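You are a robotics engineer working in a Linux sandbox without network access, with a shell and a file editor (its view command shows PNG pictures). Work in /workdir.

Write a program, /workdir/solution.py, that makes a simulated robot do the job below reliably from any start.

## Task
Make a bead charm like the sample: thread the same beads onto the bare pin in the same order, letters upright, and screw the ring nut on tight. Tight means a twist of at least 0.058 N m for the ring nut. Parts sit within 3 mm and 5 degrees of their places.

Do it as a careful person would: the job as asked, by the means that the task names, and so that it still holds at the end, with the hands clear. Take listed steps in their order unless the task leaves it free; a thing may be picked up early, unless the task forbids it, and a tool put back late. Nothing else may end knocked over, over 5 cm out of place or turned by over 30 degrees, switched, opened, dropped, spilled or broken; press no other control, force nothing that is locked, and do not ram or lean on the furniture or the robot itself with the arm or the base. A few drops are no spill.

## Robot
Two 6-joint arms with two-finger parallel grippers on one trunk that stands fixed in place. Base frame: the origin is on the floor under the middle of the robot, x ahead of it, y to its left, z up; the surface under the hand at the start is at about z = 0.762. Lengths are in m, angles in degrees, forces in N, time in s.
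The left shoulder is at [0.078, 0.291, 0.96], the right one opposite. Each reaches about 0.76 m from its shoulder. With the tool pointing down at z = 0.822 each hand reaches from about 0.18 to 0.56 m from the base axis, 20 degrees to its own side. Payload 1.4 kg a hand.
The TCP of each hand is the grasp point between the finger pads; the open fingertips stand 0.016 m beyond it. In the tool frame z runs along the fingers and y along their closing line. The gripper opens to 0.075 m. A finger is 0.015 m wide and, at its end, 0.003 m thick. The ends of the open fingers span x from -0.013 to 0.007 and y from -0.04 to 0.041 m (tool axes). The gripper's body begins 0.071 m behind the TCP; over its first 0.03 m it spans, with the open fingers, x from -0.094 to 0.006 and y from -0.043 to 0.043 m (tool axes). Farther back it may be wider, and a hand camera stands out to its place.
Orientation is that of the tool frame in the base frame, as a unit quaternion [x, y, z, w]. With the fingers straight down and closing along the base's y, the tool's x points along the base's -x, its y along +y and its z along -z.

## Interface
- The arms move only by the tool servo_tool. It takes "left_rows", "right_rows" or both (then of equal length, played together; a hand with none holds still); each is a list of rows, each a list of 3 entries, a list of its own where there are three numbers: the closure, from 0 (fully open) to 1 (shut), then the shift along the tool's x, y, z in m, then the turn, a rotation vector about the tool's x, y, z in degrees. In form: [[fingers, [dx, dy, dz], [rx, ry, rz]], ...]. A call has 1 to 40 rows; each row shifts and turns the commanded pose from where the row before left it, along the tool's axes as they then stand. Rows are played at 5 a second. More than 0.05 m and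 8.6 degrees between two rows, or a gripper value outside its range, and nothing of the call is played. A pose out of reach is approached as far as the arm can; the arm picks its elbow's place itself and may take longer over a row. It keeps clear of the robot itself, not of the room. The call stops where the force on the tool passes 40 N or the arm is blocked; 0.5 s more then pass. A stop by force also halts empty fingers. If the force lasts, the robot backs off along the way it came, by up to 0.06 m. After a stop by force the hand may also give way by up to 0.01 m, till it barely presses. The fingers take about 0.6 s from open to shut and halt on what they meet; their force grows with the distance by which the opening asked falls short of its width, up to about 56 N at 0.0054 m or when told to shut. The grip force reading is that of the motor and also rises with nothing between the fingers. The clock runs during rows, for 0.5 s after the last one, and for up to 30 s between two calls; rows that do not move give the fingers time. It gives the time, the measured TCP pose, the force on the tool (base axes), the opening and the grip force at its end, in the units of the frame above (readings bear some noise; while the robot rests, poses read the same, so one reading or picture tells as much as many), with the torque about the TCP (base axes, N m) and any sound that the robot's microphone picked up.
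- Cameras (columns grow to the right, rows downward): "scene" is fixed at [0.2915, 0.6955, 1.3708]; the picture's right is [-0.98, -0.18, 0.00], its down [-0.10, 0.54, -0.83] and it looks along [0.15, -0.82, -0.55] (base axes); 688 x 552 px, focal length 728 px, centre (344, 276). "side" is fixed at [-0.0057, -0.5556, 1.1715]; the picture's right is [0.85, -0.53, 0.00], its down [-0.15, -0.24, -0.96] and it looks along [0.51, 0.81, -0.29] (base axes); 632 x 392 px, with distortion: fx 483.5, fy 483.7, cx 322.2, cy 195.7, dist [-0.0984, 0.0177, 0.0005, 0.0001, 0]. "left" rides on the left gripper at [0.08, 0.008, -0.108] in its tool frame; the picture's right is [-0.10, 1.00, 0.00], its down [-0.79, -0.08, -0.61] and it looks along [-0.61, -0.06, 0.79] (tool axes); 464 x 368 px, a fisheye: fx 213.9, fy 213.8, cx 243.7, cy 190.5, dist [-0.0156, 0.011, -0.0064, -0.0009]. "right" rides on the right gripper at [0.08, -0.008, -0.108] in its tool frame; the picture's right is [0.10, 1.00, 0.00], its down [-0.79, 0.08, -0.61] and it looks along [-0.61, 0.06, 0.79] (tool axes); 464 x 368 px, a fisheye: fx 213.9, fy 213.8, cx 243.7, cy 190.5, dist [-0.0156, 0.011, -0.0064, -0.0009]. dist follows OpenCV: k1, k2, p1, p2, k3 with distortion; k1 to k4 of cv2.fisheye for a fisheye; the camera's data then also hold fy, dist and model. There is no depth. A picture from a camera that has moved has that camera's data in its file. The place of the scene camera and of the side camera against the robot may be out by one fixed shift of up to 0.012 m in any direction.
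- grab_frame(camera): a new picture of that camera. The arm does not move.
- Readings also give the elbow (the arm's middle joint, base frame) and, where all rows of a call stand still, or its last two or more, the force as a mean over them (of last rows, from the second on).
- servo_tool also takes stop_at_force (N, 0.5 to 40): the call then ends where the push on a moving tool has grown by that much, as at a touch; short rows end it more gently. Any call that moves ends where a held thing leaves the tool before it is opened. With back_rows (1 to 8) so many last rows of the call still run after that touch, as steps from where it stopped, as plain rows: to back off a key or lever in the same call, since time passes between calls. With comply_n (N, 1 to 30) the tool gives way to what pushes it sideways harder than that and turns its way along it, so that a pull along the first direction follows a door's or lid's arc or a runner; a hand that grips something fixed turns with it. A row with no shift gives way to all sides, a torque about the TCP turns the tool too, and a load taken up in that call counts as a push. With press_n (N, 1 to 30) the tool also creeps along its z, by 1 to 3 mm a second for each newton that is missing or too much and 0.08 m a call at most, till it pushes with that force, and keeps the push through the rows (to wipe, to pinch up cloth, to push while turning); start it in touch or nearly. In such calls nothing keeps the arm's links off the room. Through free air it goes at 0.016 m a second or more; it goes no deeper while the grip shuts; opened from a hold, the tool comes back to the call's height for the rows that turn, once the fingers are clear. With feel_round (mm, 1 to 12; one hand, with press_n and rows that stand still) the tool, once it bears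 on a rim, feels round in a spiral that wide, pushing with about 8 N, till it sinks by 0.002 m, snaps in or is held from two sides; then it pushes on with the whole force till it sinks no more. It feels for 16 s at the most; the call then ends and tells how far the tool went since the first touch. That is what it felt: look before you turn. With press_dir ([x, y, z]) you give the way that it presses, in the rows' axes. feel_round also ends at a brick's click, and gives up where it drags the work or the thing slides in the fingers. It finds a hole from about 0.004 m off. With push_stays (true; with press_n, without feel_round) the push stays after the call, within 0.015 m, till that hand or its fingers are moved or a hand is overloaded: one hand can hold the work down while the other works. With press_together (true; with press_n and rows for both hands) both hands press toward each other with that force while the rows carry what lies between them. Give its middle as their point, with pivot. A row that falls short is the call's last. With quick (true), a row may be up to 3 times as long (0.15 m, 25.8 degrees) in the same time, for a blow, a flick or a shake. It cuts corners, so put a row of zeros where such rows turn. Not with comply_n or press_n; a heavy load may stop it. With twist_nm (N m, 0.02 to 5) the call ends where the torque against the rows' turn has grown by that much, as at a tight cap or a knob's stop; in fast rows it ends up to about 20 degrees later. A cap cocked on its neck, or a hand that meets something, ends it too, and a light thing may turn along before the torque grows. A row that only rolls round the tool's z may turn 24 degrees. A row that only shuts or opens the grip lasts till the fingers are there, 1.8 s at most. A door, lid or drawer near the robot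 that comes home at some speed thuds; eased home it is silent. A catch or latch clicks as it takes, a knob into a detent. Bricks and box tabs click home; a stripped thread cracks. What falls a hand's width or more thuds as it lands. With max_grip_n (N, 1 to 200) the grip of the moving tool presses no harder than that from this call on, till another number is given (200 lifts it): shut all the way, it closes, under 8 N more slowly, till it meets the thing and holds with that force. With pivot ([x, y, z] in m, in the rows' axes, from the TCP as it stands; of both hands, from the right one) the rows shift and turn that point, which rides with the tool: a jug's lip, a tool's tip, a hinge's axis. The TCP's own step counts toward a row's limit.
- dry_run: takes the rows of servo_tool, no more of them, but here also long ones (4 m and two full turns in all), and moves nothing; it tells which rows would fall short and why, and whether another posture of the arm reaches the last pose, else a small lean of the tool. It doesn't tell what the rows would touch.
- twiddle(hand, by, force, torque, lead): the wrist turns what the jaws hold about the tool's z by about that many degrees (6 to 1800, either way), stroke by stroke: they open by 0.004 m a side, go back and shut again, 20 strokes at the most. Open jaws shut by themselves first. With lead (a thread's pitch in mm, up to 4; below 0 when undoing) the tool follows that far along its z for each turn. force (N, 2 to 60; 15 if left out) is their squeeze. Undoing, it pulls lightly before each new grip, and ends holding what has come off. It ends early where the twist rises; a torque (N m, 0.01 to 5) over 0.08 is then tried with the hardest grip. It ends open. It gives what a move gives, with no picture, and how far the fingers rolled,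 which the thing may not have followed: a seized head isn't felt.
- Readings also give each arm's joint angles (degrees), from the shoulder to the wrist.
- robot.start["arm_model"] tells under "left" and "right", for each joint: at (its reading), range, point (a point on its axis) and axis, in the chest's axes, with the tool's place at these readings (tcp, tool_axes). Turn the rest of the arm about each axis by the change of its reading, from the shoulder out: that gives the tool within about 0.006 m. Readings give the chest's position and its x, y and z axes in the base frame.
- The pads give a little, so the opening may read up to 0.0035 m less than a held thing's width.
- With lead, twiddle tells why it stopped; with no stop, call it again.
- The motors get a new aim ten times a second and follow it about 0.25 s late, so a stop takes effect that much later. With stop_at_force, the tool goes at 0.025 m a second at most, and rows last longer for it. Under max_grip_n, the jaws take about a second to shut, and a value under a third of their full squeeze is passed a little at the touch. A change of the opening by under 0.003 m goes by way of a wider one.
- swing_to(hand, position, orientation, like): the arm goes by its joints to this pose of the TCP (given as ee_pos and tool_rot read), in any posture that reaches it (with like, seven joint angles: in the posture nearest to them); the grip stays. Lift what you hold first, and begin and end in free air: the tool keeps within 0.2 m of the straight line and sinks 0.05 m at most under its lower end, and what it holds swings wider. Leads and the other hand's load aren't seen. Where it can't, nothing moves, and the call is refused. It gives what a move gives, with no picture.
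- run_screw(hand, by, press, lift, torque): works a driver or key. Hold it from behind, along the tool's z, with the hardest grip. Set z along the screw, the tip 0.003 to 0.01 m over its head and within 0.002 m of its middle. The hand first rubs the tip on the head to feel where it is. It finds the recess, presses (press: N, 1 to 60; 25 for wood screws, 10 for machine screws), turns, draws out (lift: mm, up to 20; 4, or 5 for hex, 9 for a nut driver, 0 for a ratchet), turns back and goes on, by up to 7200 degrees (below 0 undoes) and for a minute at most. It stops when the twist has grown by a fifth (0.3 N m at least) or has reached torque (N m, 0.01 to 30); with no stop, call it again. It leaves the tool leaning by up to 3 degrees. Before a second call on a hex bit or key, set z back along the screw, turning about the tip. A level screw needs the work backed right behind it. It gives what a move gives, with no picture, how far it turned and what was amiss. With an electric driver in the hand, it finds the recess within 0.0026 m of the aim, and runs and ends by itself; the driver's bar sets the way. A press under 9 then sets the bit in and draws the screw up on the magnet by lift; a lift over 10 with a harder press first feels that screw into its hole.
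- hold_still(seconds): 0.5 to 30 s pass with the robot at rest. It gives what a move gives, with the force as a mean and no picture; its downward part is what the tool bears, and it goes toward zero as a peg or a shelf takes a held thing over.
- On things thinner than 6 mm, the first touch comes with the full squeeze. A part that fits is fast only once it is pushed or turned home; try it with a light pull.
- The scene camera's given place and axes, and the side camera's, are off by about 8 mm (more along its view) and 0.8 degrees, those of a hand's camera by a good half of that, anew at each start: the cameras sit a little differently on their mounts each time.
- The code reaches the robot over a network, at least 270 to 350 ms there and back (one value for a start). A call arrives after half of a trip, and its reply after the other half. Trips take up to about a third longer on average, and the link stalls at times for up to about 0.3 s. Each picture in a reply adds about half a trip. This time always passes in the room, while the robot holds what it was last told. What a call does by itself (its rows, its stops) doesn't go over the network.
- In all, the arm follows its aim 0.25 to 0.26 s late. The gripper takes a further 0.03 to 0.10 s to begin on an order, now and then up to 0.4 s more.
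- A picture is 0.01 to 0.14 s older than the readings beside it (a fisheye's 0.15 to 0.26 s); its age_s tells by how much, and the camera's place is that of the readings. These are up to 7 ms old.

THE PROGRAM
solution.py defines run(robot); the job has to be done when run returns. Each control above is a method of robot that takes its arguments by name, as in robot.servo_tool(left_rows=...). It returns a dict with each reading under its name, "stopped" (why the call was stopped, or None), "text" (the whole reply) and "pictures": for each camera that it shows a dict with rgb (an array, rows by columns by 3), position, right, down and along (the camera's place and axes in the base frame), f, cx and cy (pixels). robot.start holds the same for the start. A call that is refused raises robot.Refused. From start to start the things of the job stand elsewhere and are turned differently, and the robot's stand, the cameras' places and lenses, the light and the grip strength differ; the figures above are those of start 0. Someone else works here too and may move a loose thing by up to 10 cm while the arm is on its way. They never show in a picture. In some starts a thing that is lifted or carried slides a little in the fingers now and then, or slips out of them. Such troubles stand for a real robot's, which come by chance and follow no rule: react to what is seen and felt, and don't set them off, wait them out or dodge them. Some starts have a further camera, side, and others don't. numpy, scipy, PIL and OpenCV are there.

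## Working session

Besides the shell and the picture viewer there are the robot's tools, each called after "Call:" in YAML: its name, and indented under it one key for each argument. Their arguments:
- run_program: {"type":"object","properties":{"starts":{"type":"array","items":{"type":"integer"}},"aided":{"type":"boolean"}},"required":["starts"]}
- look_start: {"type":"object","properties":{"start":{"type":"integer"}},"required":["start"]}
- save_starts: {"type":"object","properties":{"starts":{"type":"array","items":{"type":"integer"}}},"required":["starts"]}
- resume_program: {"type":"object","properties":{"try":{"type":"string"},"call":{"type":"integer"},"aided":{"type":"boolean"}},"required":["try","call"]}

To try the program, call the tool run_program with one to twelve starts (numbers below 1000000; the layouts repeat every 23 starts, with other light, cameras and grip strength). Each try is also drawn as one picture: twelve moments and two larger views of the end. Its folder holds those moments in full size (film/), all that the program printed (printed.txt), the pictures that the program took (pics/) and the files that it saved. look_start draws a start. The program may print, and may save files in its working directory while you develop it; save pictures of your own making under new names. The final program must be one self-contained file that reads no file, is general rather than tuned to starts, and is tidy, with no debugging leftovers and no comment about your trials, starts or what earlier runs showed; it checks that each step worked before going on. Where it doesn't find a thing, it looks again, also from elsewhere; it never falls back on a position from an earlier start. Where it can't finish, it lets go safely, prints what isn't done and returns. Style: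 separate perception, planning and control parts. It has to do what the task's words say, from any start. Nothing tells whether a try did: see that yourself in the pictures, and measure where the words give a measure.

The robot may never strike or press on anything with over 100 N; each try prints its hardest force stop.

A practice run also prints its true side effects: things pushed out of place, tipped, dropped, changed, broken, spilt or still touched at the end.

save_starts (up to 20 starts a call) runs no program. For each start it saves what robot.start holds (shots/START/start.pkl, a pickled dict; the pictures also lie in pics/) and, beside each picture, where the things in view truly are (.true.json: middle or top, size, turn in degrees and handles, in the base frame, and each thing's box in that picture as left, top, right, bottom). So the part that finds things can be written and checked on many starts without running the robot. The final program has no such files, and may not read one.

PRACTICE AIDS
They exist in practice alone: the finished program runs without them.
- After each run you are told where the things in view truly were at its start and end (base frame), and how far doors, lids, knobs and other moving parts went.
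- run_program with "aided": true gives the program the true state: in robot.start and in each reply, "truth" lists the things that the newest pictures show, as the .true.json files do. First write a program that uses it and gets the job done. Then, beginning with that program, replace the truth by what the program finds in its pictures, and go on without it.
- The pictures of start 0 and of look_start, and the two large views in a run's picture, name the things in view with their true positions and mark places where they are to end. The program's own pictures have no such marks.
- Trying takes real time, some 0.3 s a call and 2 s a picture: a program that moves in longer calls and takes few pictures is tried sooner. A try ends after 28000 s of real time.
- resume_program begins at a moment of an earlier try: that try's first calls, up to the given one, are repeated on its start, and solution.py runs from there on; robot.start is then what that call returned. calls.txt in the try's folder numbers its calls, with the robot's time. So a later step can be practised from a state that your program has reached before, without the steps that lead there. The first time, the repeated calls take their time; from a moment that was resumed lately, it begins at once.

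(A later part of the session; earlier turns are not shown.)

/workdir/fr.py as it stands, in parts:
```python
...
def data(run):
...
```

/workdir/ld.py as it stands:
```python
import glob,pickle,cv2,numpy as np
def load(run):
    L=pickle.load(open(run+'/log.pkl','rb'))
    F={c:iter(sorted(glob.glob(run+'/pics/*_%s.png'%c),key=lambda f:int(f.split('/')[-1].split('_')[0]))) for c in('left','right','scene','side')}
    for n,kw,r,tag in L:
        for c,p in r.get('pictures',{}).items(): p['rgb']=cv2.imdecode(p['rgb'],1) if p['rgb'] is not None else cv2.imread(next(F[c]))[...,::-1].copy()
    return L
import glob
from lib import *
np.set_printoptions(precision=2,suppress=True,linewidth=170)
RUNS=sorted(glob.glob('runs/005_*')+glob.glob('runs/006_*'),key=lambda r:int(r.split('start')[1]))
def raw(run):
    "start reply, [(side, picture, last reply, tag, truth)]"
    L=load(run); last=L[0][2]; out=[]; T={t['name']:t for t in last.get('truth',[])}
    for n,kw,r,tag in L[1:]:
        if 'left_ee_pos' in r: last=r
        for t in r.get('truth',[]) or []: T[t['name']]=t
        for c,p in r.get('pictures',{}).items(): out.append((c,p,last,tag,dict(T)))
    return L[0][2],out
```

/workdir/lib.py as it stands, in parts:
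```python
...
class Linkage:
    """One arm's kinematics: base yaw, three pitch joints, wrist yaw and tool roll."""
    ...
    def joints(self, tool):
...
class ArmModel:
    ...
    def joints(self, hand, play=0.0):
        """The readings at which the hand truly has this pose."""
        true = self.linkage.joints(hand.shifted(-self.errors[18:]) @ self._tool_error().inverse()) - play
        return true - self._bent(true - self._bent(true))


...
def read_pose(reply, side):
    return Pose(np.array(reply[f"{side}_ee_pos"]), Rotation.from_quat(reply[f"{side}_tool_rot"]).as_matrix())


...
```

```bash
cd /workdir && cat src/40_plan.py
```

```text
# ======================================================================================
# Planning
# ======================================================================================

def hand_balls(opening):
    """Balls that fill the hand, as rows of x, y, z and radius in tool axes; the finger ends come first."""
    balls = []
    for z, count in ((14, 3), (10, 3), (5, 4), (-1, 4), (-8, 4), (-17, 4), (-28, 4), (-42, 5), (-55, 5)):
        back, thickness = (np.interp(-z * MM, -FINGER_Z, row) for row in (FINGER_BACK, FINGER_THICKNESS))
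        radius = thickness / 2 + 0.4 * MM
        balls += [(x, side * (opening + thickness) / 2, z * MM, radius) for side in (1, -1)
                  for x in np.linspace(FINGER_FRONT - radius, back + radius, count)]
    body = [(x, y, -75, 12) for x in np.linspace(-86, -2, 5) for y in (-34, 0, 34)]
    body += [(-44, 0, z, 32) for z in (-105, -135, -170)] + [(-82, 0, -97, 15), (-90, 0, -175, 32), (80, 0, -108, 24)]
    body += [(x, 0, -118, 12) for x in (-4, 16, 36, 56)]
    return np.vstack([balls, MM * np.array(body)])


FINGER_END_BALLS = 28


def arm_balls(arm, joints):
    """A few big balls that fill a whole arm and leave a margin round it."""
    hand, pivots, _ = arm.chain(joints)
    in_hand = MM * np.array([(0, 0, 0, 45), (-15, 0, -25, 55), (-45, 0, -65, 75), (-44, 0, -125, 70), (-70, 0, -175, 80), (60, 0, -112, 50)])
    links = np.vstack([np.linspace(pivots[3], pivots[2], 4), np.linspace(pivots[2], pivots[1], 4)[1:]])
    return np.vstack([np.c_[hand.apply(in_hand[:, :3]), in_hand[:, 3]], np.c_[links, np.full(len(links), 70 * MM)]])


def resting_joints(arm):
    """Where an idle arm waits; the left one, which has room beside it, swings outward."""
    azimuth = 50 if arm.linkage.base[1] > 0 else -5
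    return arm.joints(Pose(np.r_[(arm.linkage.base + 0.22 * level(azimuth))[:2], CRUISE_Z], tool_frame(azimuth, 15)))


class Obstacles:
    """All that stands in the way but one thing: upright posts (x, y, radius, top), slabs of any outline, and the arms.

    An arm is taken to be resting unless `postures` gives its joint readings.
    """

    def __init__(self, scene, but=None, postures=()):
        postures = {arm: resting_joints(arm) for arm in scene.gauge.arms} | dict(postures)
        self.other_arm = {arm: np.float32(arm_balls(other, postures[other])) for arm, other in permutations(postures)}
        pin, sample_foot = scene.tip.place[:2], scene.sample[:2]
        posts = [(*sample_foot, 50 * MM, TABLE_Z + 28 * MM), (*sample_foot, 15 * MM, TABLE_Z + 213 * MM),
                 (*pin, 34 * MM, TABLE_Z + 18 * MM), (*pin, 13 * MM, COLLAR_Z)]
        if but is not scene.tip:
            posts += [(*pin, 13 * MM, scene.stack_top[2] + NUT.height * bool(scene.nut_height)), (*pin, 4 * MM, PIN_TIP_Z)]
        posts += [(*thing.mark.place[:2], 12 * MM, thing.pose.p[2] + thing.kind.shape.depth(thing.R))
                  for thing in scene.things if thing is not but]
        self.posts = np.float32(posts)
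        self.is_tall = self.posts[:, 3] > TABLE_Z + 60 * MM
        x = np.float32(chart_points(0)[..., 0])
        on_table = distance_to((scene.clutter < 0) & (x > x[scene.clutter > 0].min() + 12 * MM))
        is_on_board = isinstance(but, Thing) and scene.ground(but.mark.place) == BOARD_Z
        self.slabs = [(scene.board - MM, BOARD_Z + (-4 if is_on_board else 1) * MM), (on_table - 12 * MM, TABLE_Z + 55 * MM), (x - STAND_FRONT, STAND_TOP)]

    def gaps(self, arm, centres, radii):
        """The least gap from a set of an arm's balls to the tall posts, to the low ones, to each slab and to the other arm."""
        centres = centres.astype(np.float32)
        x, y, z = (centres[..., k, None] for k in range(3))
        beside = np.hypot(x - self.posts[:, 0], y - self.posts[:, 1]) - self.posts[:, 2]
        to_posts = self._distance(beside, z - self.posts[:, 3])
        distances = [to_posts[..., self.is_tall].min(-1), to_posts[..., ~self.is_tall].min(-1)]
        distances += [self._distance(look_up(outline, centres), z[..., 0] - top) for outline, top in self.slabs]
        balls = self.other_arm[arm]
        distances.append((np.sqrt((x - balls[:, 0]) ** 2 + (y - balls[:, 1]) ** 2 + (z - balls[:, 2]) ** 2) - balls[:, 3]).min(-1))
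        return np.stack([(distance - radii).min(-1) for distance in distances], -1)

    @staticmethod
    def _distance(beside, above):
        return np.hypot(np.maximum(beside, 0), np.maximum(above, 0)) + np.minimum(np.maximum(beside, above), 0)

    def arm_gaps(self, arm, joints, opening, load=None):
        """Gaps of the finger ends, and of the rest of the arm with its load, for a stack of joint readings."""
        hand, pivots, _ = arm.chain(joints)
        balls = hand_balls(opening)
        if load is not None:
            balls = np.vstack([balls, load])
        links = [pivots[:, 4], pivots[:, 3]] + [pivots[:, 3] + share * (pivots[:, 2] - pivots[:, 3]) for share in (0.2, 0.4, 0.6)]
        centres = np.concatenate([hand.apply(balls[:, :3]), np.stack(links, 1)], axis=1)
        radii = np.r_[balls[:, 3], [42 * MM] * len(links)]
        ends, rest = np.s_[:FINGER_END_BALLS], np.s_[FINGER_END_BALLS:]
        above_table = (centres[:, rest, 2] - radii[rest]).min(1) - TABLE_Z
        return self.gaps(arm, centres[:, ends], radii[ends]), np.c_[self.gaps(arm, centres[:, rest], radii[rest]), above_table]


def shortfall(value, wanted):
    return np.maximum(1 - value / wanted, 0) ** 2


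def plan_route(arm, obstacles, start, goal, opening, load=None):
    """Waypoints in joint readings that lead clear of everything from start to goal."""
    def detours(joints):
        pose = arm.hand(joints)
        azimuth, high = azimuth_of(pose), np.r_[pose.p[:2], max(pose.p[2], CRUISE_Z)]
        poses = [pose.shifted(lift * UP) for lift in (0.05, 0.12)] + [pose.shifted(0.03 * UP - 0.08 * pose.axis)]
        poses += [Pose(high, R) for R in (pose.R, tool_frame(azimuth, 35), tool_frame(joints[0], 55))]
        poses += [Pose(np.r_[(arm.linkage.base + out * level(joints[0]))[:2], z], tool_frame(joints[0], lean))
                  for out, z, lean in ((0.22, CRUISE_Z, 15), (0.35, CRUISE_Z + 0.04, 40))]
        return [joints] + [q for q in map(arm.joints, poses) if arm.linkage.leeway(q) > 2]

    ends = arm.hand(np.array([start, goal])).p
    gaps_at_ends = np.hstack(obstacles.arm_gaps(arm, np.array([start, goal]), opening, load))

    def cost(a, b):
        span = np.abs(b - a).max()
        path = np.linspace(a, b, int(span / 2) + 2)
        gaps = np.hstack(obstacles.arm_gaps(arm, path, opening, load))
        from_ends = np.linalg.norm(arm.hand(path).p[:, None] - ends, axis=-1)
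        wanted = np.minimum((0.8 * gaps_at_ends - MM + 0.2 * from_ends[..., None]).min(1), 45 * MM)
        return span / 100 + np.sum(np.maximum(wanted - gaps, 0).max(0) ** 2) / (7 * MM) ** 2

    direct = cost(start, goal)
    if direct < np.abs(goal - start).max() / 100 + 0.1:
        return [goal]
    firsts = sorted(((cost(start, q), q) for q in detours(start)), key=lambda pair: pair[0])
    lasts = sorted(((cost(q, goal), q) for q in detours(goal)), key=lambda pair: pair[0])
    best, route = direct, [goal]
    for (to_first, first), (from_last, last) in product(firsts, lasts):
        if to_first + from_last + np.abs(last - first).max() / 100 < best:
            total = to_first + cost(first, last) + from_last
            if total < best:
                best, route = total, [first, last, goal]
    return route


def pinch_point(lean, height):
    """The middle of the pads at so much above their lowest corner, in the axes of a leaning tool."""
    R = tool_frame(0, lean)
    outline = (np.c_[np.r_[FINGER_FRONT, FINGER_FRONT, FINGER_BACK[:5]], np.zeros(7), np.r_[-0.03, FINGER_Z[0], FINGER_Z[:5]]]) @ R.T
    lowest = np.argmin(outline[:, 2])
    z = outline[lowest, 2] + height
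    near, far = outline[:lowest + 1][::-1], outline[lowest:]
    return np.array([(np.interp(z, near[:, 2], near[:, 0]) + np.interp(z, far[:, 2], far[:, 0])) / 2, 0, z]) @ R


def posture_costs(arm, obstacles, poses, opening, gap=12 * MM, leeway=5.0):
    """For a stack of hand poses, how near each comes to obstacles, to joint limits and to the other arm's side."""
    joints = arm.joints(poses)
    (ends, rest), left = obstacles.arm_gaps(arm, joints, opening), arm.linkage.leeway(joints)
    across = -np.sign(arm.linkage.base[1]) * (poses.p - 0.15 * poses.axis)[:, 1]
    to_tall = np.minimum(ends[:, 0] + 10 * MM, rest[:, 0])
    risks = (shortfall(ends[:, 1:], 5 * MM).sum(1) + shortfall(rest[:, 1:], gap).sum(1) + 3 * shortfall(to_tall, 30 * MM)
             + 4 * shortfall(to_tall, 12 * MM) + shortfall(left, leeway) + 5 * (left < 0))
    return 10 * risks + (np.maximum(across - 0.1, 0) / 0.04) ** 2 + (wrap(azimuth_of(poses) - joints[:, 0]) / 130) ** 2


def sight_costs(arm, obstacles, poses, point):
    """For a stack of hand poses, how much stands between the camera and a point."""
    eyes = (poses @ arm.mount).p
    line = point + (eyes - point)[:, None] * np.linspace(0.15, 0.95, 12)[:, None]
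    return np.minimum(5 * shortfall(obstacles.gaps(arm, line, 0)[:, :-1].min(1), 8 * MM), 15)


def viewing_poses(arm, point, azimuths, slopes, distances, dips=16):
    """Hand poses whose camera looks down on a point at some slopes, and has it so many degrees below the picture's middle."""
    R, slopes = tool_frame(azimuths, 52 + dips - slopes), np.radians(slopes)[..., None]
    eyes = point + np.asarray(distances)[..., None] * (np.sin(slopes) * UP - np.cos(slopes) * level(azimuths))
    return Pose(eyes - R @ arm.mount.p, R)


def plan_views(arms, obstacles, point, slope):
    """Arms and hand poses from which a camera looks down on a point at some slope, from ever new sides."""
    azimuths, options = np.arange(-120, 121, 15), []
    for arm in arms:
        poses = viewing_poses(arm, point, azimuths, slope, 0.22)
        costs = posture_costs(arm, obstacles, poses, FULL_OPENING, 25 * MM) + sight_costs(arm, obstacles, poses, point + 20 * MM * UP)
        options += [(cost, azimuths[k], arm, poses[k]) for k, cost in enumerate(costs) if cost < 20]
    while options:
        _, azimuth, arm, pose = min(options, key=itemgetter(0))
        options = [option for option in options if abs(option[1] - azimuth) > 40]
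        yield arm, pose


def plan_watching(arm, obstacles, tip, azimuth, sample_foot):
    """Poses, best first, from which a hand watches the pin's tip from aside while the other one works from an azimuth."""
    grid = np.meshgrid(np.arange(40, 121, 8), (17, 24, 31), np.arange(0.19, 0.31, 0.02), (0, 10, 20))
    asides, slopes, distances, dips = (axis.ravel() for axis in grid)
    poses = viewing_poses(arm, tip, azimuth - np.sign(arm.linkage.base[1]) * asides, slopes, distances, dips)
    costs = posture_costs(arm, obstacles, poses, FULL_OPENING, 15 * MM, 8) + sight_costs(arm, obstacles, poses, tip + 20 * MM * UP)
    costs += ((asides - 65) / 25) ** 2 + ((slopes - 22) / 12) ** 2 + ((distances - 0.17) / 0.06) ** 2 + ((dips - 10) / 25) ** 2
    eyes = (poses @ arm.mount).p
    to_tip, to_sample = unit((tip - eyes) * (1, 1, 0)), unit((sample_foot - eyes) * (1, 1, 0))
    costs += 4 * np.exp(-(np.degrees(np.linalg.norm(to_tip - to_sample, axis=1)) / 5) ** 4)
    while True:
        best = np.argmin(costs)
        yield poses[best]
        costs += 3 * (np.abs(asides - asides[best]) < 12) + 3 * (distances < distances[best] + 0.01)


def lean_against(hole):
    """How far the fingers lean from a part's own downward direction, given its hole's direction in the tool's axes."""
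    return np.degrees(np.arctan2(-hole[..., 0], -hole[..., 2]))


def right_way_up(shape, inside):
    """A held part's pose, taken the other way up where that makes no difference and suits threading."""
    flip = shape.is_round and not -35 < lean_against(inside.axis) <= 145
    return Pose(inside.p, inside.R @ turn(EX, 180 * flip))


def plan_threading(arm, obstacles, tip, shape, inside):
    """The best pose of a hand that holds a part upright with its foot on the pin's tip, and its cost."""
    lean = lean_against(inside.axis)
    parts = Pose(np.tile(tip - shape.foot, (36, 1)), turn(UP, np.arange(0, 360, 10)))
    poses = parts @ inside.inverse()
    costs = posture_costs(arm, obstacles, poses, shape.width + 20 * MM, 25 * MM, 12)
    costs += (wrap(azimuth_of(poses) - heading(tip - arm.linkage.base)) / 40) ** 2
    costs += ((lean - 36) / 22) ** 2 + (max(29 - lean, lean - 80, 0) / 2) ** 2
    return poses[np.argmin(costs)], costs.min()


def hover_pose(load, point, azimuth):
    """The pose of a hand at some azimuth that holds its load upright with its foot on a point."""
    R = tool_frame(azimuth, lean_against(load.inside.axis))
    R = shortest_turn(R @ load.inside.axis, UP) @ R
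    return Pose(point - R @ load.foot, R)


def regrasp_costs(shape, holes):
    """For a part about to be let go with its hole in these directions: the risk of that, and the work then left."""
    tilts = np.degrees(np.arccos(np.clip(np.abs(holes[..., 2]) if shape.is_round else holes[..., 2], -1, 1)))
    points_back = 0 if shape.is_round else (np.degrees(np.arctan2(holes[..., 1], holes[..., 0])) / 80) ** 4
    lying = 6 + points_back + (np.abs(tilts - 90) / 18) ** 4
    return np.minimum((tilts / 18) ** 4, lying if shape is not DISC else np.inf)


LEANS, ROLLS = np.arange(-25, 51, 5), (-20, -10, 0, 10, 20)
SQUARE, REGRASP_COST = 12, 14


def plan_set_down(arm, scene, shape, inside, near):
    """A hand pose that puts a held part down on a free spot, as nearly upright as the hand can."""
    obstacles = Obstacles(scene)
    spots = chart_points(TABLE_Z + 8 * MM)[::8, ::8].reshape(-1, 3)
    room = np.minimum(np.delete(obstacles.gaps(arm, spots[:, None], 0), 2, axis=1).min(1), np.abs(look_up(scene.board, spots)))
    handy = np.array([0.42, 0.12 * np.sign(arm.linkage.base[1]), spots[0, 2]])
    badness = 20 * shortfall(room, 50 * MM) + np.sum((spots - handy) ** 2 + 0.3 * (spots - near) ** 2, axis=1) / 0.1 ** 2
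    azimuths, leans = (grid.ravel() for grid in np.meshgrid(np.arange(-135, 136, 15), LEANS))
    R, options = tool_frame(azimuths, leans), []
    solid = np.vstack([inside.apply(shape.points), finger_sections(shape.width, FINGER_Z).reshape(-1, 3)])
    for spot in np.argsort(badness)[:4]:
        heights = scene.ground(spots[spot]) + MM - (R[:, 2] @ solid.T).min(1)
        poses = Pose(np.c_[(spots[spot] - R @ inside.p)[:, :2], heights], R)
        costs = badness[spot] + posture_costs(arm, obstacles, poses, shape.width + 14 * MM) + regrasp_costs(shape, R @ inside.axis)
        options.append((costs.min(), poses[np.argmin(costs)]))
    return min(options, key=itemgetter(0))[1]


@dataclass(eq=False)
class Grasp:
    """An arm, its hand's pose at a part, the part's pose and its width between the fingers; only a square grasp can thread."""
    arm: ArmModel
    pose: Pose
    part: Pose
    width: float
    is_square: bool
    cost: float

    @property
    def opening(self):
        return opening_for(self.width)

    def likeness(self, arm, poses):
        """From 0 to 1, how much an arm's poses are like this grasp."""
        turns, shifts = np.linalg.norm(to_rotvec(poses.R @ self.pose.R.T), axis=-1), np.linalg.norm(poses.p - self.pose.p, axis=-1)
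        return (arm is self.arm) * np.exp(-(turns / 20) ** 2 - (shifts / (20 * MM)) ** 2)

    def brought_to(self, thing):
        """The same grasp for the part as it is now known to lie."""
        shape = thing.kind.shape
        spin = 0 if shape.is_round else to_rotvec(thing.R @ self.part.R.T)[2]
        handle, new_handle = self.part.apply(shape.handle), thing.pose.apply(shape.handle)
        return replace(self, pose=self.pose.turned(turn(UP, spin), handle).shifted(new_handle - handle), part=thing.pose)


def opening_for(width):
    return max(width + 14 * MM, 22 * MM)


def gripped(shape, inside):
    """How a part lies in the tool's axes once the pads have centred and squared it."""
    if shape.is_round:
        R = tool_frame(0, lean_against(inside.axis)).T
    else:
        R = shortest_turn(max(np.r_[inside.R.T, -inside.R.T], key=itemgetter(1)), EY) @ inside.R
    handle = inside.apply(shape.handle) * (1, 0, 1)
    return right_way_up(shape, Pose(handle - R @ shape.handle, R))


def closing_lines(shape, R, room):
    """The ways to close the fingers on a part whose handle has so much room under it, cheapest first.

    Each is a cost, an azimuth, a roll, how far the pads reach below the handle, the part's width, and whether the grip is square.
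    """
    ways, gripped_points = [], shape.points if shape.wire is None else shape.points[shape.points[:, 2] > -1.5 * MM]
    for azimuth, roll in product(heading(stood_up(R)[:, 0]) + np.arange(0, 360, 10), ROLLS):
        line = tool_frame(azimuth, 0, roll)[:, 1] @ R
        askew = np.degrees(np.arccos(min(norm(line[:2]) if shape.is_round else np.abs(line[:2]).max(), 1)))
        width = np.ptp(gripped_points @ line)
        depth = min(room - 1.7 * MM - opening_for(width) / 2 * np.sin(np.radians(abs(roll))), 0.72 * room, 8.2 * MM)
        cost = (askew / 8) ** 2 if askew < SQUARE else 2 + (min(askew, 30) / 20) ** 2
        cost += (roll / 12) ** 2 + 20 * shortfall(depth, 4.3 * MM)
        is_edge_on = shape is NUT and width > 10 * MM
        ways.append((cost + 3 * is_edge_on, azimuth, roll, depth, width, askew < SQUARE and not is_edge_on))
    return sorted(ways, key=lambda way: way[0] + REGRASP_COST * (not way[-1]))


LOOK_HEIGHT, NEAR_HEIGHT = 45 * MM, 20 * MM


def plan_grasp(arms, scene, thing, like=None, unlike=()):
    """The cheapest way to take a thing, counting what follows, and staying close to one grasp and away from others."""
    shape, obstacles, at_pin = thing.kind.shape, Obstacles(scene, thing), Obstacles(scene, scene.tip)
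    handle, put_downs = thing.pose.apply(shape.handle), tool_frame(np.array([[-110], [110]]), LEANS).reshape(-1, 3, 3)
    leans, heights, best = np.arange(20, 91, 7), (0, NEAR_HEIGHT, LOOK_HEIGHT), None
    threading = {arm: [plan_threading(arm, at_pin, scene.tip.place, shape, Pose(np.zeros(3), tool_frame(0, lean).T))[1]
                       for lean in leans] for arm in arms}
    for (cost, azimuth, roll, depth, width, is_square), arm in product(closing_lines(shape, thing.R, handle[2] - scene.ground(handle)), arms):
        if best and cost + REGRASP_COST * (not is_square) > best.cost:
            break
        R, pinches = tool_frame(azimuth, LEANS, roll), np.array([pinch_point(lean, depth) for lean in LEANS])
        poses = Pose(handle - (R @ pinches[..., None])[..., 0], R)
        holes = np.array([right_way_up(shape, pose.inverse() @ thing.pose).axis for pose in poses])
        later = REGRASP_COST + regrasp_costs(shape, holes @ put_downs.transpose(0, 2, 1)).min(0)
        at_once = np.interp(lean_against(holes), leans, threading[arm], np.inf, np.inf) if is_square else np.inf
        costs = cost + np.minimum(at_once, later) + np.minimum(((LEANS - 35) / 14) ** 2, 2.5)
        costs += sum(10 * other.likeness(arm, poses) for other in unlike) + (6 - 6 * like.likeness(arm, poses) if like else 0)
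        costs += np.mean([sight_costs(arm, obstacles, poses.shifted(z * UP), handle) for z in heights], axis=0)
        costs += np.max([posture_costs(arm, obstacles, poses.shifted(z * UP), opening_for(width)) for z in heights], axis=0)
        if not best or costs.min() < best.cost:
            best = Grasp(arm, poses[np.argmin(costs)], thing.pose, width, is_square, costs.min())
    return best


class HoleSearch:
    """Where to set a part down on the pin's tip next, as a level offset from the best estimate of the right place."""
    OFFSETS = MM * np.mgrid[-4:4.1:0.25, -4:4.1:0.25, 0:1].reshape(3, -1).T
    SPREAD = 0.6 * MM

    def __init__(self, shape):
        self.catch = (0.8 if shape is NUT else 1.3) * MM
        self.odds = (1 + np.sum((self.OFFSETS / self.SPREAD) ** 2, axis=1) / 4) ** -2.5

    def _caught(self, offset):
        return np.exp(-(np.linalg.norm((self.OFFSETS - offset)[:, :2], axis=1) / self.catch) ** 4)

    def best(self):
        return max(self.OFFSETS, key=lambda offset: self._caught(offset) @ self.odds)

    def missed(self, offset):
        self.odds = self.odds * (1 - 0.85 * self._caught(offset))


STROKE_LEAN, STROKE_OPENING = 45, 40 * MM


def stroke_pose(ring, azimuth):
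    """The pose of a hand that holds the nut's ring, whose middle is given, from some azimuth."""
    R = tool_frame(azimuth, STROKE_LEAN)
    return Pose(ring - R @ pinch_point(STROKE_LEAN, 6 * MM), R)


def plan_strokes(arm, obstacles, ring):
    """The lowest and the highest azimuth between which a hand can swing round the nut."""
    azimuths = np.round(heading(ring - arm.linkage.base)) + np.arange(-80, 81, 2)
    fine = posture_costs(arm, obstacles, stroke_pose(ring, azimuths), STROKE_OPENING, 25 * MM, 8) < 1.5
    runs, count = ndimage.label(fine)
    if not count:
        return azimuths[40], azimuths[40]
    return azimuths[runs == 1 + np.argmax(np.bincount(runs)[1:])][[0, -1]]
```

```bash
cd /workdir && python3 - <<'EOF'
import glob,re
for f in sorted(glob.glob('runs/02[245]_start*/notes.txt')):
    k=''
    for l in open(f):
        if l.startswith('=='): k=' '.join(l.split()[1:3])
        m=re.match(r'  held (\S+) turn (\d+) t(\d+) / y\S+ t(\d+) B (\S+) cost (\S+) ang (\d+)',l)
        if m and (int(m[2])>5 or abs(int(m[3])-int(m[4]))>9 and int(m[4])<60):
            c=[float(x) for x in m[6].split(',')]
            print(f.split('/')[1],k,'turn',m[2],'bel',m[3],'true',m[4],'ratio %.2f'%(c[1]/c[0]),c[:2],'ang',m[7],'B',m[5], 'OK' if abs(int(m[3])-int(m[4]))<8 else 'BAD')
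EOF
echo; for b in 022 025; do for f in runs/${b}_start*/notes.txt; do awk '/^==/{if(k)printf "%d",j; k=1;j=0} /> jog/{j++} END{printf "%d ",j}' $f; done; echo; done; sed -n '/== orange/,$p' runs/025_start11/notes.txt | head -24 | cut -c1-200
```

```text
022_start13 purple round turn 0 bel 11 true 1 ratio 0.97 [110.0, 107.0] ang 8 B 0.93 BAD
022_start13 ring nut turn 0 bel 10 true 0 ratio 0.86 [446.0, 382.0] ang 19 B 0.29 BAD
022_start13 ring nut turn 0 bel 0 true 10 ratio 0.92 [422.0, 387.0] ang 19 B 0.28 BAD
022_start13 ring nut turn 0 bel 0 true 10 ratio 0.92 [427.0, 392.0] ang 19 B 0.30 BAD
022_start13 ring nut turn 0 bel 1 true 11 ratio 0.92 [421.0, 389.0] ang 17 B 0.33 BAD
022_start13 ring nut turn 0 bel 0 true 10 ratio 0.91 [431.0, 394.0] ang 18 B 0.30 BAD
022_start8 black disc turn 0 bel 55 true 40 ratio 0.82 [203.0, 167.0] ang 17 B 0.91 BAD
022_start8 black disc turn 0 bel 55 true 40 ratio 0.93 [205.0, 191.0] ang 9 B 0.81 BAD
022_start8 black disc turn 0 bel 1 true 26 ratio 0.83 [135.0, 112.0] ang 8 B 0.94 BAD
022_start8 black disc turn 36 bel 37 true 26 ratio 0.42 [491.0, 207.0] ang 36 B 0.77 BAD
022_start8 black disc turn 0 bel 11 true 48 ratio 0.81 [298.0, 242.0] ang 28 B 0.85 BAD
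022_start9 white disc turn 0 bel 20 true 32 ratio 0.91 [205.0, 187.0] ang 16 B 0.75 BAD
022_start9 white disc turn 0 bel 21 true 31 ratio 0.90 [136.0, 122.0] ang 10 B 0.78 BAD
025_start13 teal barrel turn 9 bel 1 true 1 ratio 0.40 [67.0, 27.0] ang 9 B 0.83 OK
025_start13 purple round turn 0 bel 11 true 1 ratio 0.91 [67.0, 61.0] ang 13 B 0.96 BAD
025_start19 teal barrel turn 8 bel 6 true 7 ratio 0.51 [73.0, 37.0] ang 8 B 0.90 OK
025_start2 black disc turn 48 bel 48 true 0 ratio 0.48 [568.0, 271.0] ang 48 B 0.67 BAD
025_start2 black disc turn 39 bel 11 true 0 ratio 0.52 [196.0, 102.0] ang 39 B 0.93 BAD
025_start2 black disc turn 28 bel 33 true 33 ratio 0.50 [302.0, 151.0] ang 28 B 0.72 OK
025_start2 black disc turn 0 bel 1 true 11 ratio 0.78 [40.0, 31.0] ang 3 B 0.97 BAD
025_start2 black disc turn 16 bel 15 true 33 ratio 0.42 [117.0, 49.0] ang 16 B 0.95 BAD
025_start2 black disc turn 21 bel 44 true 35 ratio 0.53 [292.0, 155.0] ang 21 B 0.89 BAD
025_start2 black disc turn 14 bel 14 true 14 ratio 0.35 [136.0, 48.0] ang 14 B 0.91 OK
025_start2 black disc turn 10 bel 8 true 6 ratio 0.52 [73.0, 38.0] ang 10 B 0.97 OK
025_start2 black disc turn 0 bel 16 true 36 ratio 0.93 [174.0, 162.0] ang 4 B 0.51 BAD
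025_start21 black disc turn 42 bel 42 true 0 ratio 0.48 [321.0, 154.0] ang 42 B 0.85 BAD
025_start21 black disc turn 0 bel 42 true 0 ratio 0.78 [149.0, 116.0] ang 23 B 0.92 BAD
025_start21 black disc turn 25 bel 25 true 0 ratio 0.53 [279.0, 149.0] ang 25 B 0.91 BAD
025_start21 black disc turn 31 bel 31 true 0 ratio 0.53 [331.0, 176.0] ang 31 B 0.89 BAD
025_start21 black disc turn 33 bel 33 true 0 ratio 0.51 [374.0, 192.0] ang 33 B 0.87 BAD
025_start9 black disc turn 8 bel 8 true 8 ratio 0.53 [118.0, 63.0] ang 8 B 0.95 OK

000000 000 0000 000000000 010000000 000000010 000000000 100000100 000000100 000 000000000 000000000 
00000500 0000550 00000 00000300 0010100 05 00003000 1000000 00000005 00000 000 0 
== orange letter bead t 401.80 cpu 64
 plan L az -25 lean 35 eff 35 cost 0.0 at 603.0,64.5,768.6 err -15.0,2.5,-2.4 y-115 t0 / y70 t90 B 0.72
 plan L az -26 lean 35 eff 125 cost 24.1 at 601.6,66.1,770.4 err -16.4,4.1,-0.6 y74 t90 / y70 t90 B 0.69
  follow True err -17.2,4.5,-0.3 y72 t90 B 0.78
  follow True err -17.1,4.4,-0.5 y71 t90 B 0.82
  held -0.2,0.2,-0.3 turn 0 t91 / y61 t91 B 0.88 cost 94.0,94.0,94.0,177.0,101.0,188.0,182.0,172.0 ang 0 op 17.70
 > set_down
 plan L az -15 lean 35 eff 125 cost 23.6 at 499.8,100.0,779.8 err -14.2,2.0,2.8 y75 t90 / y74 t90 B 1.00
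 plan L az -13 lean 35 eff 125 cost 23.7 at 498.8,100.7,777.0 err -15.2,2.7,-0.0 y77 t90 / y74 t90 B 0.82
  follow True err -15.2,2.8,-0.0 y76 t90 B 0.85
  follow True err -15.2,2.8,-0.0 y76 t90 B 0.75
  held -1.1,0.0,-1.3 turn 0 t90 / y77 t90 B 0.68 cost 155.0,142.0 ang 7 op 17.50
  held 0.2,0.1,0.2 turn 0 t91 / y77 t91 B 0.88 cost 103.0,103.0,103.0,207.0,107.0,219.0,214.0,195.0 ang 0 op 17.50
 > set_down
 plan L az -15 lean 35 eff 125 cost 23.6 at 501.3,98.3,779.6 err -13.7,1.3,2.6 y75 t90 / y74 t90 B 1.00
 plan L az -13 lean 35 eff 125 cost 23.7 at 499.4,98.8,777.0 err -15.6,1.8,-0.0 y77 t90 / y74 t90 B 0.83
  follow True err -15.6,1.8,-0.0 y77 t90 B 0.84
  follow True err -15.6,1.9,-0.1 y77 t90 B 0.75
  held 0.0,0.4,0.1 turn 0 t91 / y75 t91 B 0.87 cost 99.0,98.0,99.0,192.0,107.0,205.0,204.0,187.0 ang 1 op 17.50
 > set_down
 plan L az -15 lean 35 eff 125 cost 23.6 at 501.9,99.3,779.5 err -13.1,2.3,2.5 y75 t90 / y74 t90 B 1.00
 plan L az -14 lean 35 eff 125 cost 23.7 at 499.8,99.0,777.0 err -15.2,2.0,0.0 y76 t90 / y74 t90 B 0.84
  follow True err -15.2,2.1,-0.0 y76 t90 B 0.83
  follow True err -15.2,2.1,-0.0 y76 t90 B 0.77
```

```bash
cd /workdir && grep -n "def sink" -A22 src_v3/50_control.py; sed -n '/def thread/,/def is_on_pin/p' src_v3/60_job.py; sed -n '/== purple/,$p' runs/025_start5/notes.txt | head -24 | cut -c1-160
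```

```text
150:    def sink(self, point, to_height, rows=3):
151-        """Lower a point that rides with the hand by the shoulder alone, which keeps it on a smooth line."""
152-        place = self.pose.apply(point)
153-        angle = np.degrees((place[2] - to_height) / norm((place - self.linkage.base)[:2]))
154-        return self.step_joints(angle * np.eye(6)[1], rows)
155-
156-    def aim_fingers(self, opening):
157-        """Have the fingers go to an opening during the next move."""
158-        self.closure = float(np.clip(1 - opening / FULL_OPENING, 0, 1))
159-
160-    def set_fingers(self, opening, rows=4, **options):
161-        self.aim_fingers(opening)
162-        self._play([self.joints + self.lead] * rows, **options)
163-
164-    def shoot(self):
165-        view = View(self.robot.grab_frame(camera=self.side)["pictures"][self.side], self.opening)
166-        shot = Shot(self.model, view, self.joints, self.play)
167-        shot.refresh()
168-        return shot
169-
170-
    def thread(self, hand):
        """Set the load down on the pin's tip, a little elsewhere each time, until the pin goes into its hole."""
        scene, load, azimuth = self.scene, hand.load, azimuth_of(hand.pose)
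        search = HoleSearch(azimuth, self.hits[hand])
        for _ in range(self.PECKS):
            if not self.hover(hand, azimuth, 13 * MM) and not self.hover(hand, azimuth, 20 * MM, 10 * MM):
                raise Setback("the pin's tip doesn't show")
            hand.nudge(load.foot, scene.tip.place + search.best() + 6 * MM * UP, 0.6 * MM, 2.5 * MM)
            tried = hand.pose.apply(load.foot) - scene.tip.place
            hand.sink(load.foot, PIN_TIP_Z - 8 * MM)
            if self.has_entered(hand):
                self.hits[hand].append(tried)
                return
            search.missed(tried)
        raise Setback("the pin doesn't go into the hole")

    def has_entered(self, hand):
        """Whether the pin is in the load's hole; a bead is then lowered far enough to be let go."""
        depth = self.depth_on_pin(hand)
        if hand.load.kind is RING_NUT or depth < 2.5 * MM:
            return depth > 2.5 * MM
        for _ in range(2):
            if depth < THREAD_LENGTH - 2 * MM:
                hand.sink(hand.load.foot, PIN_TIP_Z - THREAD_LENGTH - MM)
                depth = self.depth_on_pin(hand)
        return depth > 7 * MM and norm((hand.pose.apply(hand.load.foot) - self.scene.tip.place)[:2]) < 9 * MM

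    def jog(self, hand, width):
        """Tap a bead from both sides, to free it from the shoulder below the pin's thread."""
        middle, opening = hand.pose, hand.opening
        hand.set_fingers(width + 3 * MM, rows=2)
        for side in (1, -1, 0):
            hand.move(middle.shifted(side * 4 * MM * middle.R[:, 1]), speed=0.1)
        hand.set_fingers(opening, rows=2)

    def drop_bead(self, hand):
        """Let a threaded bead slide down the pin."""
        kind, tip = hand.load.kind, self.scene.tip.place
        hand.set_fingers(hand.load.grasp.opening)
        for _ in range(5):
            view = hand.shoot().view
            if stack_evidence([view], kind, tip - THREAD_LENGTH * UP) < 0.05 or find_pin_tip(view, tip, 4 * MM)[1] > 0.7:
                break
            self.jog(hand, kind.shape.width)
        self.last_seen[kind] = np.r_[tip[:2], Scene.BEAD_Z]
        self.let_go(hand)

    def is_on_pin(self, hand, kind):
== purple round bead t 979.50 cpu 145
 plan L az -80 lean 35 eff 35 cost 0.1 at 382.3,-106.7,774.1 err 0.3,7.3,3.1 y0 t0 / y-7 t0 B 0.89
 plan L az -80 lean 35 eff 35 cost 0.1 at 383.1,-106.8,771.6 err 1.1,7.2,0.6 y-0 t180 / y-7 t0 B 0.94
  follow True err 0.9,6.8,0.7 y-0 t180 B 0.96
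  follow True err 0.5,6.7,0.8 y0 t180 B 0.96
  held -0.1,0.0,-0.1 turn 0 t1 / y-9 t1 B 0.97 cost 58.0,57.0 ang 5 op 19.90
  watch d 250 aside 88 off 0.0,0.0,-0.9 clar 1.07
   gap hove -0.8,-2.1,17.2 err 0.8,0.7,0.7 slide 1.5 swiv 0 t1 y31 t2 pin t0  n 770
  aim 0.0
   gap line -0.2,1.3,6.6 err 1.2,-0.2,2.1 slide 0.1 swiv 0 t1 y32 t1 pin t0  n 778
   gap line 0.2,1.0,6.4 err 1.6,-0.5,2.9 slide 0.0 swiv 0 t1 y32 t1 pin t0  n 784
   gap line 0.4,-1.7,4.5 err 1.3,-0.9,3.0 slide 0.1 swiv 0 t1 y32 t1 pin t0  n 793
   gap line 1.4,-0.1,8.7 err 2.3,0.6,3.2 slide 0.1 swiv 0 t1 y32 t1 pin t0  n 802
   gap thre 0.8,0.3,-7.8 err 2.6,0.3,2.6 slide 0.2 swiv 0 t3 y32 t2 pin t0 LOST n 805
   gap thre 2.9,0.3,-7.7 err 4.0,1.0,3.8 slide 0.0 swiv 0 t3 y32 t2 pin t0 LOST n 808
  stack 0.37 true z 934.00 y32 t0
  stack -0.87 true z 934.00 y32 t0
 > jog
  stack 0.31 true z 934.00 y32 t0
  stack -0.87 true z 934.00 y32 t0
 > jog
  stack 0.27 true z 934.00 y32 t0
  stack -0.87 true z 934.00 y32 t0
 > jog
```

```bash
cd /workdir && cat pv2.py | head -20; python3 - <<'EOF'
from ld import *
for run in ('025_start21','025_start2','025_start7'):
    s,P=raw('runs/'+run); print(run,[(i,p[0][0],p[3].split('/')[-1][:5]) for i,p in enumerate(P) if 12<=i<24])
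EOF
grep -n "UNSEEN" runs/025_start7/notes.txt | head -5;  grep -c UNSEEN runs/02[25]*/notes.txt | tr '\n' ' '
```

```text
"""pv2.py run:i,j,k run:... [crop]: chosen pictures"""
import sys; from ld import *; from mont import mont
ims=[]; crop='crop' in sys.argv
for a in sys.argv[1:]:
    if ':' not in a: continue
    run,idx=a.split(':'); st,P=raw('runs/'+run)
    for i in map(int,idx.split(',')):
        c,p,r,tag,T=P[i]; im=p['rgb'][::-1,::-1,::-1].copy()
        if crop: im=cv2.resize(im[120:250,155:285],None,fx=2,fy=2,interpolation=cv2.INTER_CUBIC)
        cv2.putText(im,'%s %d %s'%(run[-2:],i,tag[-16:]),(2,12),0,.4,(0,255,0)); ims.append(im)
mont(ims,5 if crop else 3,'v/a.png')
025_start21 [(12, 'r', 'appro'), (13, 'r', 'pick'), (14, 'r', 'pick'), (15, 'r', 'pick'), (16, 'r', 'pick'), (17, 'r', 'set_d'), (18, 'r', 'appro'), (19, 'r', 'pick'), (20, 'r', 'pick'), (21, 'r', 'pick'), (22, 'r', 'pick'), (23, 'r', 'set_d')]
025_start2 [(12, 'r', 'appro'), (13, 'r', 'pick'), (14, 'r', 'pick'), (15, 'r', 'pick'), (16, 'r', 'pick'), (17, 'r', ''), (18, 'l', 'post_'), (19, 'r', 'hover'), (20, 'l', 'hover'), (21, 'r', 'line_'), (22, 'l', 'line_'), (23, 'r', 'line_')]
025_start7 [(12, 'r', 'appro'), (13, 'r', 'pick'), (14, 'r', 'pick'), (15, 'r', 'pick'), (16, 'r', 'pick'), (17, 'r', ''), (18, 'l', 'post_'), (19, 'l', 'post_'), (20, 'r', 'hover'), (21, 'l', 'hover'), (22, 'r', 'line_'), (23, 'l', 'line_')]
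69:  held UNSEEN turn 0 t0 / y-150 t0 B 0.36 cost 97.0,92.0 ang 3 op 17.80
142:  held UNSEEN turn 0 t0 / y-132 t0 B 0.31 cost 119.0,118.0 ang 2 op 17.40
145:  held UNSEEN turn 0 t1 / y-132 t1 B 0.39 cost 125.0,111.0 ang 4 op 17.40
149:  held UNSEEN turn 0 t1 / y-132 t1 B 0.39 cost 127.0,113.0 ang 4 op 17.40
153:  held UNSEEN turn 0 t1 / y-132 t1 B 0.37 cost 129.0,115.0 ang 4 op 17.40
runs/022_start1/notes.txt:0 runs/022_start11/notes.txt:0 runs/022_start12/notes.txt:0 runs/022_start13/notes.txt:33 runs/022_start15/notes.txt:0 runs/022_start19/notes.txt:2 runs/022_start21/notes.txt:2 runs/022_start22/notes.txt:35 runs/022_start4/notes.txt:1 runs/022_start5/notes.txt:0 runs/022_start8/notes.txt:10 runs/022_start9/notes.txt:14 runs/025_start0/notes.txt:3 runs/025_start1/notes.txt:3 runs/025_start11/notes.txt:0 runs/025_start13/notes.txt:8 runs/025_start19/notes.txt:4 runs/025_start2/notes.txt:2 runs/025_start21/notes.txt:3 runs/025_start22/notes.txt:2 runs/025_start5/notes.txt:0 runs/025_start7/notes.txt:38 runs/025_start8/notes.txt:0 runs/025_start9/notes.txt:0 
```

```bash
cd /workdir && python3 - <<'EOF'
from ld import *
s,P=raw('runs/025_start7'); D=pickle.load(open('runs/025_start7/data.pkl','rb'))
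print([(d['pic']-1) for d in D if d['kind']==9][::12])
EOF
python3 pv2.py 025_start21:15,16,21,22 025_start2:15,16,17 025_start7:140,180,220 crop
```

```text
[100, 124, 148, 172, 196, 228, 252, 276, 308]
```

View /workdir/v/a.png

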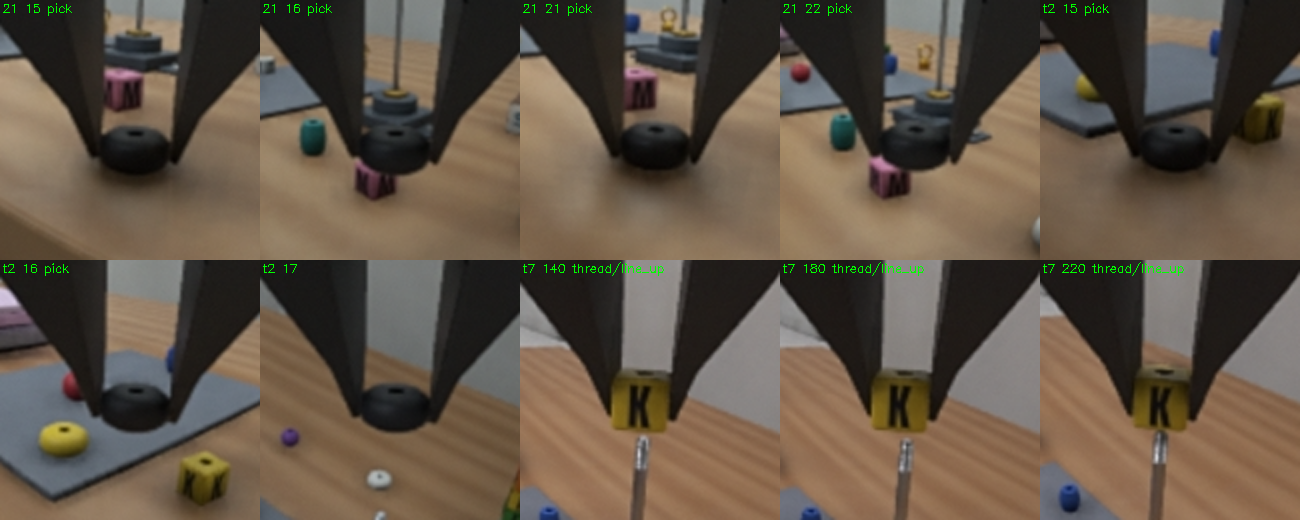

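```bash
cd /workdir && sed -n '/== white/,/Traceb/p' runs/025_start19/notes.txt | cut -c1-170; grep -n -B6 -A6 "ROUTE" runs/025_start1/notes.txt | cut -c1-150; python3 - <<'EOF'
from ld import *
s,P=raw('runs/025_start19'); n=len(P)
print([(i,p[0][0],p[3].split('/')[-1][:5]) for i,p in enumerate(P) if i>n-52 and 'sweep' not in p[3]])
for i in range(n-52,n):
    if 'pick' in P[i][3] and 'sweep' not in P[i][3]: t=P[i][4]['white disc bead']; print(i,t['centre'],t['tilt'],end='; ')
print(P[-1][4]['charm pin']['centre'])
EOF
```

```text
== white disc bead t 1030.70 cpu 146
 plan L az -10 lean 35 eff 35 cost 7.6 at 650.4,149.6,765.4 err -9.6,-9.4,-2.6 y0 t0 / y108 t0 B 0.85
 plan L az -10 lean 35 eff 35 cost 0.3 at 648.4,149.9,767.6 err -11.6,-9.1,-0.4 y-0 t0 / y108 t0 B 0.89
  follow True err -12.3,-9.4,-0.2 y-0 t0 B 0.90
  follow True err -11.8,-9.5,-0.4 y-0 t0 B 0.89
!! check_load Setback the white disc bead isn't held as it should be
 > recover
 plan R az 40 lean 35 eff 35 cost 85.6 at 472.6,132.3,765.2 err -208.4,-24.7,-2.8 y50 t0 / y121 t0 B 0.41
 gone
 plan L az 20 lean 40 eff 40 cost 0.9 at 658.3,142.8,767.9 err -22.7,-14.2,-0.1 y-0 t0 / y121 t0 B 0.43
 plan L az 20 lean 40 eff 40 cost 0.9 at 660.6,140.7,768.0 err -20.4,-16.3,0.0 y-0 t0 / y121 t0 B 0.85
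  follow True err -19.5,-15.7,0.0 y-0 t0 B 0.81
  follow True err -17.9,-15.2,-0.1 y-0 t0 B 0.79
!! check_load Setback the white disc bead isn't held as it should be
 > recover
 > look_at
 > sweep
 > sweep
 plan L az -50 lean 45 eff 45 cost 8.4 at 679.0,150.7,765.3 err -11.0,-9.3,-2.7 y0 t0 / y101 t0 B 0.84
 plan L az -50 lean 45 eff 45 cost 0.9 at 679.1,151.3,767.9 err -10.9,-8.7,-0.1 y-90 t0 / y101 t0 B 0.88
  follow True err -10.2,-8.4,-0.2 y-90 t0 B 0.87
  follow True err -9.6,-8.7,-0.4 y-90 t0 B 0.80
!! check_load Setback the white disc bead isn't held as it should be
 > recover
 > look_at
 > sweep
 > sweep
 plan L az -10 lean 40 eff 40 cost 5.0 at 686.5,141.3,766.0 err -12.5,-9.7,-2.0 y0 t0 / y114 t0 B 0.84
Traceback (most recent call last):
150-   gap line 4.6,-0.2,4.8 err 4.4,1.2,4.8 slide 0.1 swiv 0 t1 y129 t2 pin t3  n 581
151-   gap line 4.6,-0.2,4.8 err 4.3,1.1,4.8 slide 0.0 swiv 0 t1 y129 t2 pin t3  n 583
152-   gap thre 8.5,0.2,4.5 err 5.3,1.3,4.5 slide 0.3 swiv 0 t1 y129 t3 pin t4  n 586
153-!! thread Setback the pin doesn't go into the hole
154- > recover
155- > set_down
156:  ROUTE 3 -7.6,-7.6,82.9
157-!! travel Setback the arm was held back
158- > look_at
159- > sweep
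160- > sweep
161- plan L az -40 lean 35 eff 35 cost 0.0 at 359.0,-119.3,771.5 err -7.0,-0.3,0.5 y-40 t0 / y137 t90 B 0.82
162- plan L az -134 lean -20r10 eff 70 cost 14.4 at 359.0,-121.1,771.2 err -7.0,-2.1,0.2 y-44 t90 / y137 t90 B 0.78
[(327, 'l', 'post_'), (328, 'r', 'hover'), (329, 'r', 'hover'), (330, 'r', 'hover'), (331, 'l', 'hover'), (332, 'r', 'line_'), (333, 'l', 'line_'), (334, 'r', 'line_'), (335, 'l', 'line_'), (336, 'r', 'line_'), (337, 'l', 'line_'), (338, 'r', 'threa'), (339, 'l', 'threa'), (340, 'r', 'threa'), (341, 'l', 'threa'), (342, 'r', 'drop_'), (343, 'l', 'drop_'), (344, 'l', 'appro'), (345, 'l', 'pick'), (346, 'l', 'pick'), (347, 'r', 'appro'), (348, 'l', 'appro'), (349, 'l', 'pick'), (350, 'l', 'pick'), (363, 'l', 'appro'), (364, 'l', 'pick'), (365, 'l', 'pick')]
344 [0.66, 0.159, 0.768] 0; 345 [0.66, 0.159, 0.768] 0; 346 [0.66, 0.159, 0.768] 0; 347 [0.681, 0.157, 0.768] 0; 348 [0.681, 0.157, 0.768] 0; 349 [0.681, 0.157, 0.768] 0; 350 [0.681, 0.157, 0.768] 0; 363 [0.69, 0.16, 0.768] 0; 364 [0.69, 0.16, 0.768] 0; 365 [0.69, 0.16, 0.768] 0; [0.46, -0.095, 0.855]
```

```bash
cd /workdir && python3 pv2.py 025_start19:344,345,346,349,350,365; python3 - <<'EOF'
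from ld import *
L=pickle.load(open('runs/025_start19/log.pkl','rb'))
idx=[i for i,e in enumerate(L) if e[1].get('max_grip_n')][-3:]
link=Linkage(np.array(L[0][2]["chest position"]) + (0.06, 0.3, 0))
for i in idx:
    for k in range(i-7,i+1):
        n,kw,r,tag=L[k]
        if n=='servo_tool': print(k,len(kw['left_rows']),np.array(r['left_ee_pos'])*1e3,r['left_contact_force'],r['left_opening'],link.joints(read_pose(r,'left')).round(1),r['stopped'])
        else: print(k,'grab')
    print()
EOF
```

```text
847 1 [650.  157.6 791.2] [4.2, -1.7, -1.3] 0.0399 [-14.3  63.9  54.9  25.2  -4.7  -7.9] None
848 grab
849 1 [650.8 156.8 790.2] [-6.9, 1.7, 1.0] 0.0399 [-14.4  64.1  54.8  24.8  -4.8  -8. ] None
850 1 [651.  157.6 790.5] [-0.7, -0.3, 1.4] 0.0399 [-14.2  64.   54.9  24.8  -4.7  -8. ] None
851 1 [650.3 158.2 787.3] [-3.9, 0.6, 1.2] 0.0399 [-14.2  64.4  54.7  24.9  -4.6  -8. ] None
852 1 [649.8 158.1 785.9] [-3.8, 0.1, 1.3] 0.0399 [-14.2  64.5  54.8  24.9  -4.7  -8. ] None
853 1 [649.6 158.3 784.9] [-3.3, 0.6, 0.9] 0.0399 [-14.2  64.6  54.7  24.9  -4.7  -8. ] None
854 6 [648.5 158.8 780.7] [-3.7, 1.1, 0.9] 0.0003 [-14.1  64.9  55.1  24.5  -4.4  -7.9] None

868 5 [664.6 145.6 791. ] [-3.5, 0.9, 1.2] 0.04 [-18.9  71.2  41.8  32.6 -26.1 -35.8] None
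869 1 [664.1 145.9 788.9] [-0.3, -0.8, 1.0] 0.04 [-18.9  71.3  41.9  32.5 -26.1 -35.9] None
870 grab
871 1 [663.5 149.1 781.2] [7.7, -4.1, 0.9] 0.0401 [-18.6  72.2  41.8  32.3 -26.1 -35.8] None
872 1 [664.1 147.3 783.4] [-0.9, 0.0, -1.3] 0.0401 [-18.8  72.4  40.9  33.  -26.2 -35.9] None
873 1 [664.6 148.4 783.4] [2.2, -0.9, -1.2] 0.0401 [-18.7  72.4  40.8  33.  -26.2 -35.8] None
874 1 [664.7 148.5 784.4] [5.7, -3.4, -1.7] 0.0401 [-18.6  72.3  40.9  33.  -26.1 -35.8] None
875 6 [664.6 149.  785.7] [-0.2, -0.3, -0.7] 0.0004 [-18.6  72.2  40.9  33.2 -26.1 -35.8] None

916 1 [681.2 165.4 781.2] [-1.1, 0.4, 1.1] 0.04 [-7.3 74.1 39.6 28.9 26.3 29.6] None
917 grab
918 1 [679.  166.  776.7] [-0.2, 1.3, 2.5] 0.0399 [-7.3 73.8 41.1 28.  26.3 29.5] None
919 1 [677.7 166.2 778. ] [-2.0, 0.7, -1.7] 0.0399 [-7.3 73.7 40.8 28.7 26.4 29.5] None
920 1 [679.2 165.6 777.2] [-6.4, 0.5, 1.3] 0.0399 [-7.3 73.8 40.8 28.1 26.3 29.5] None
921 1 [681.5 166.1 783.3] [12.2, -1.8, -1.7] 0.0399 [-7.2 73.8 39.7 29.  26.4 29.6] None
922 1 [679. 166. 778.] [-6.3, 0.4, 0.9] 0.0399 [-7.3 73.8 40.6 28.5 26.1 29.5] None
923 6 [678.8 164.8 777.6] [-9.4, 1.1, 0.7] 0.0008 [-7.4 73.9 40.6 28.4 26.3 29.4] None
```

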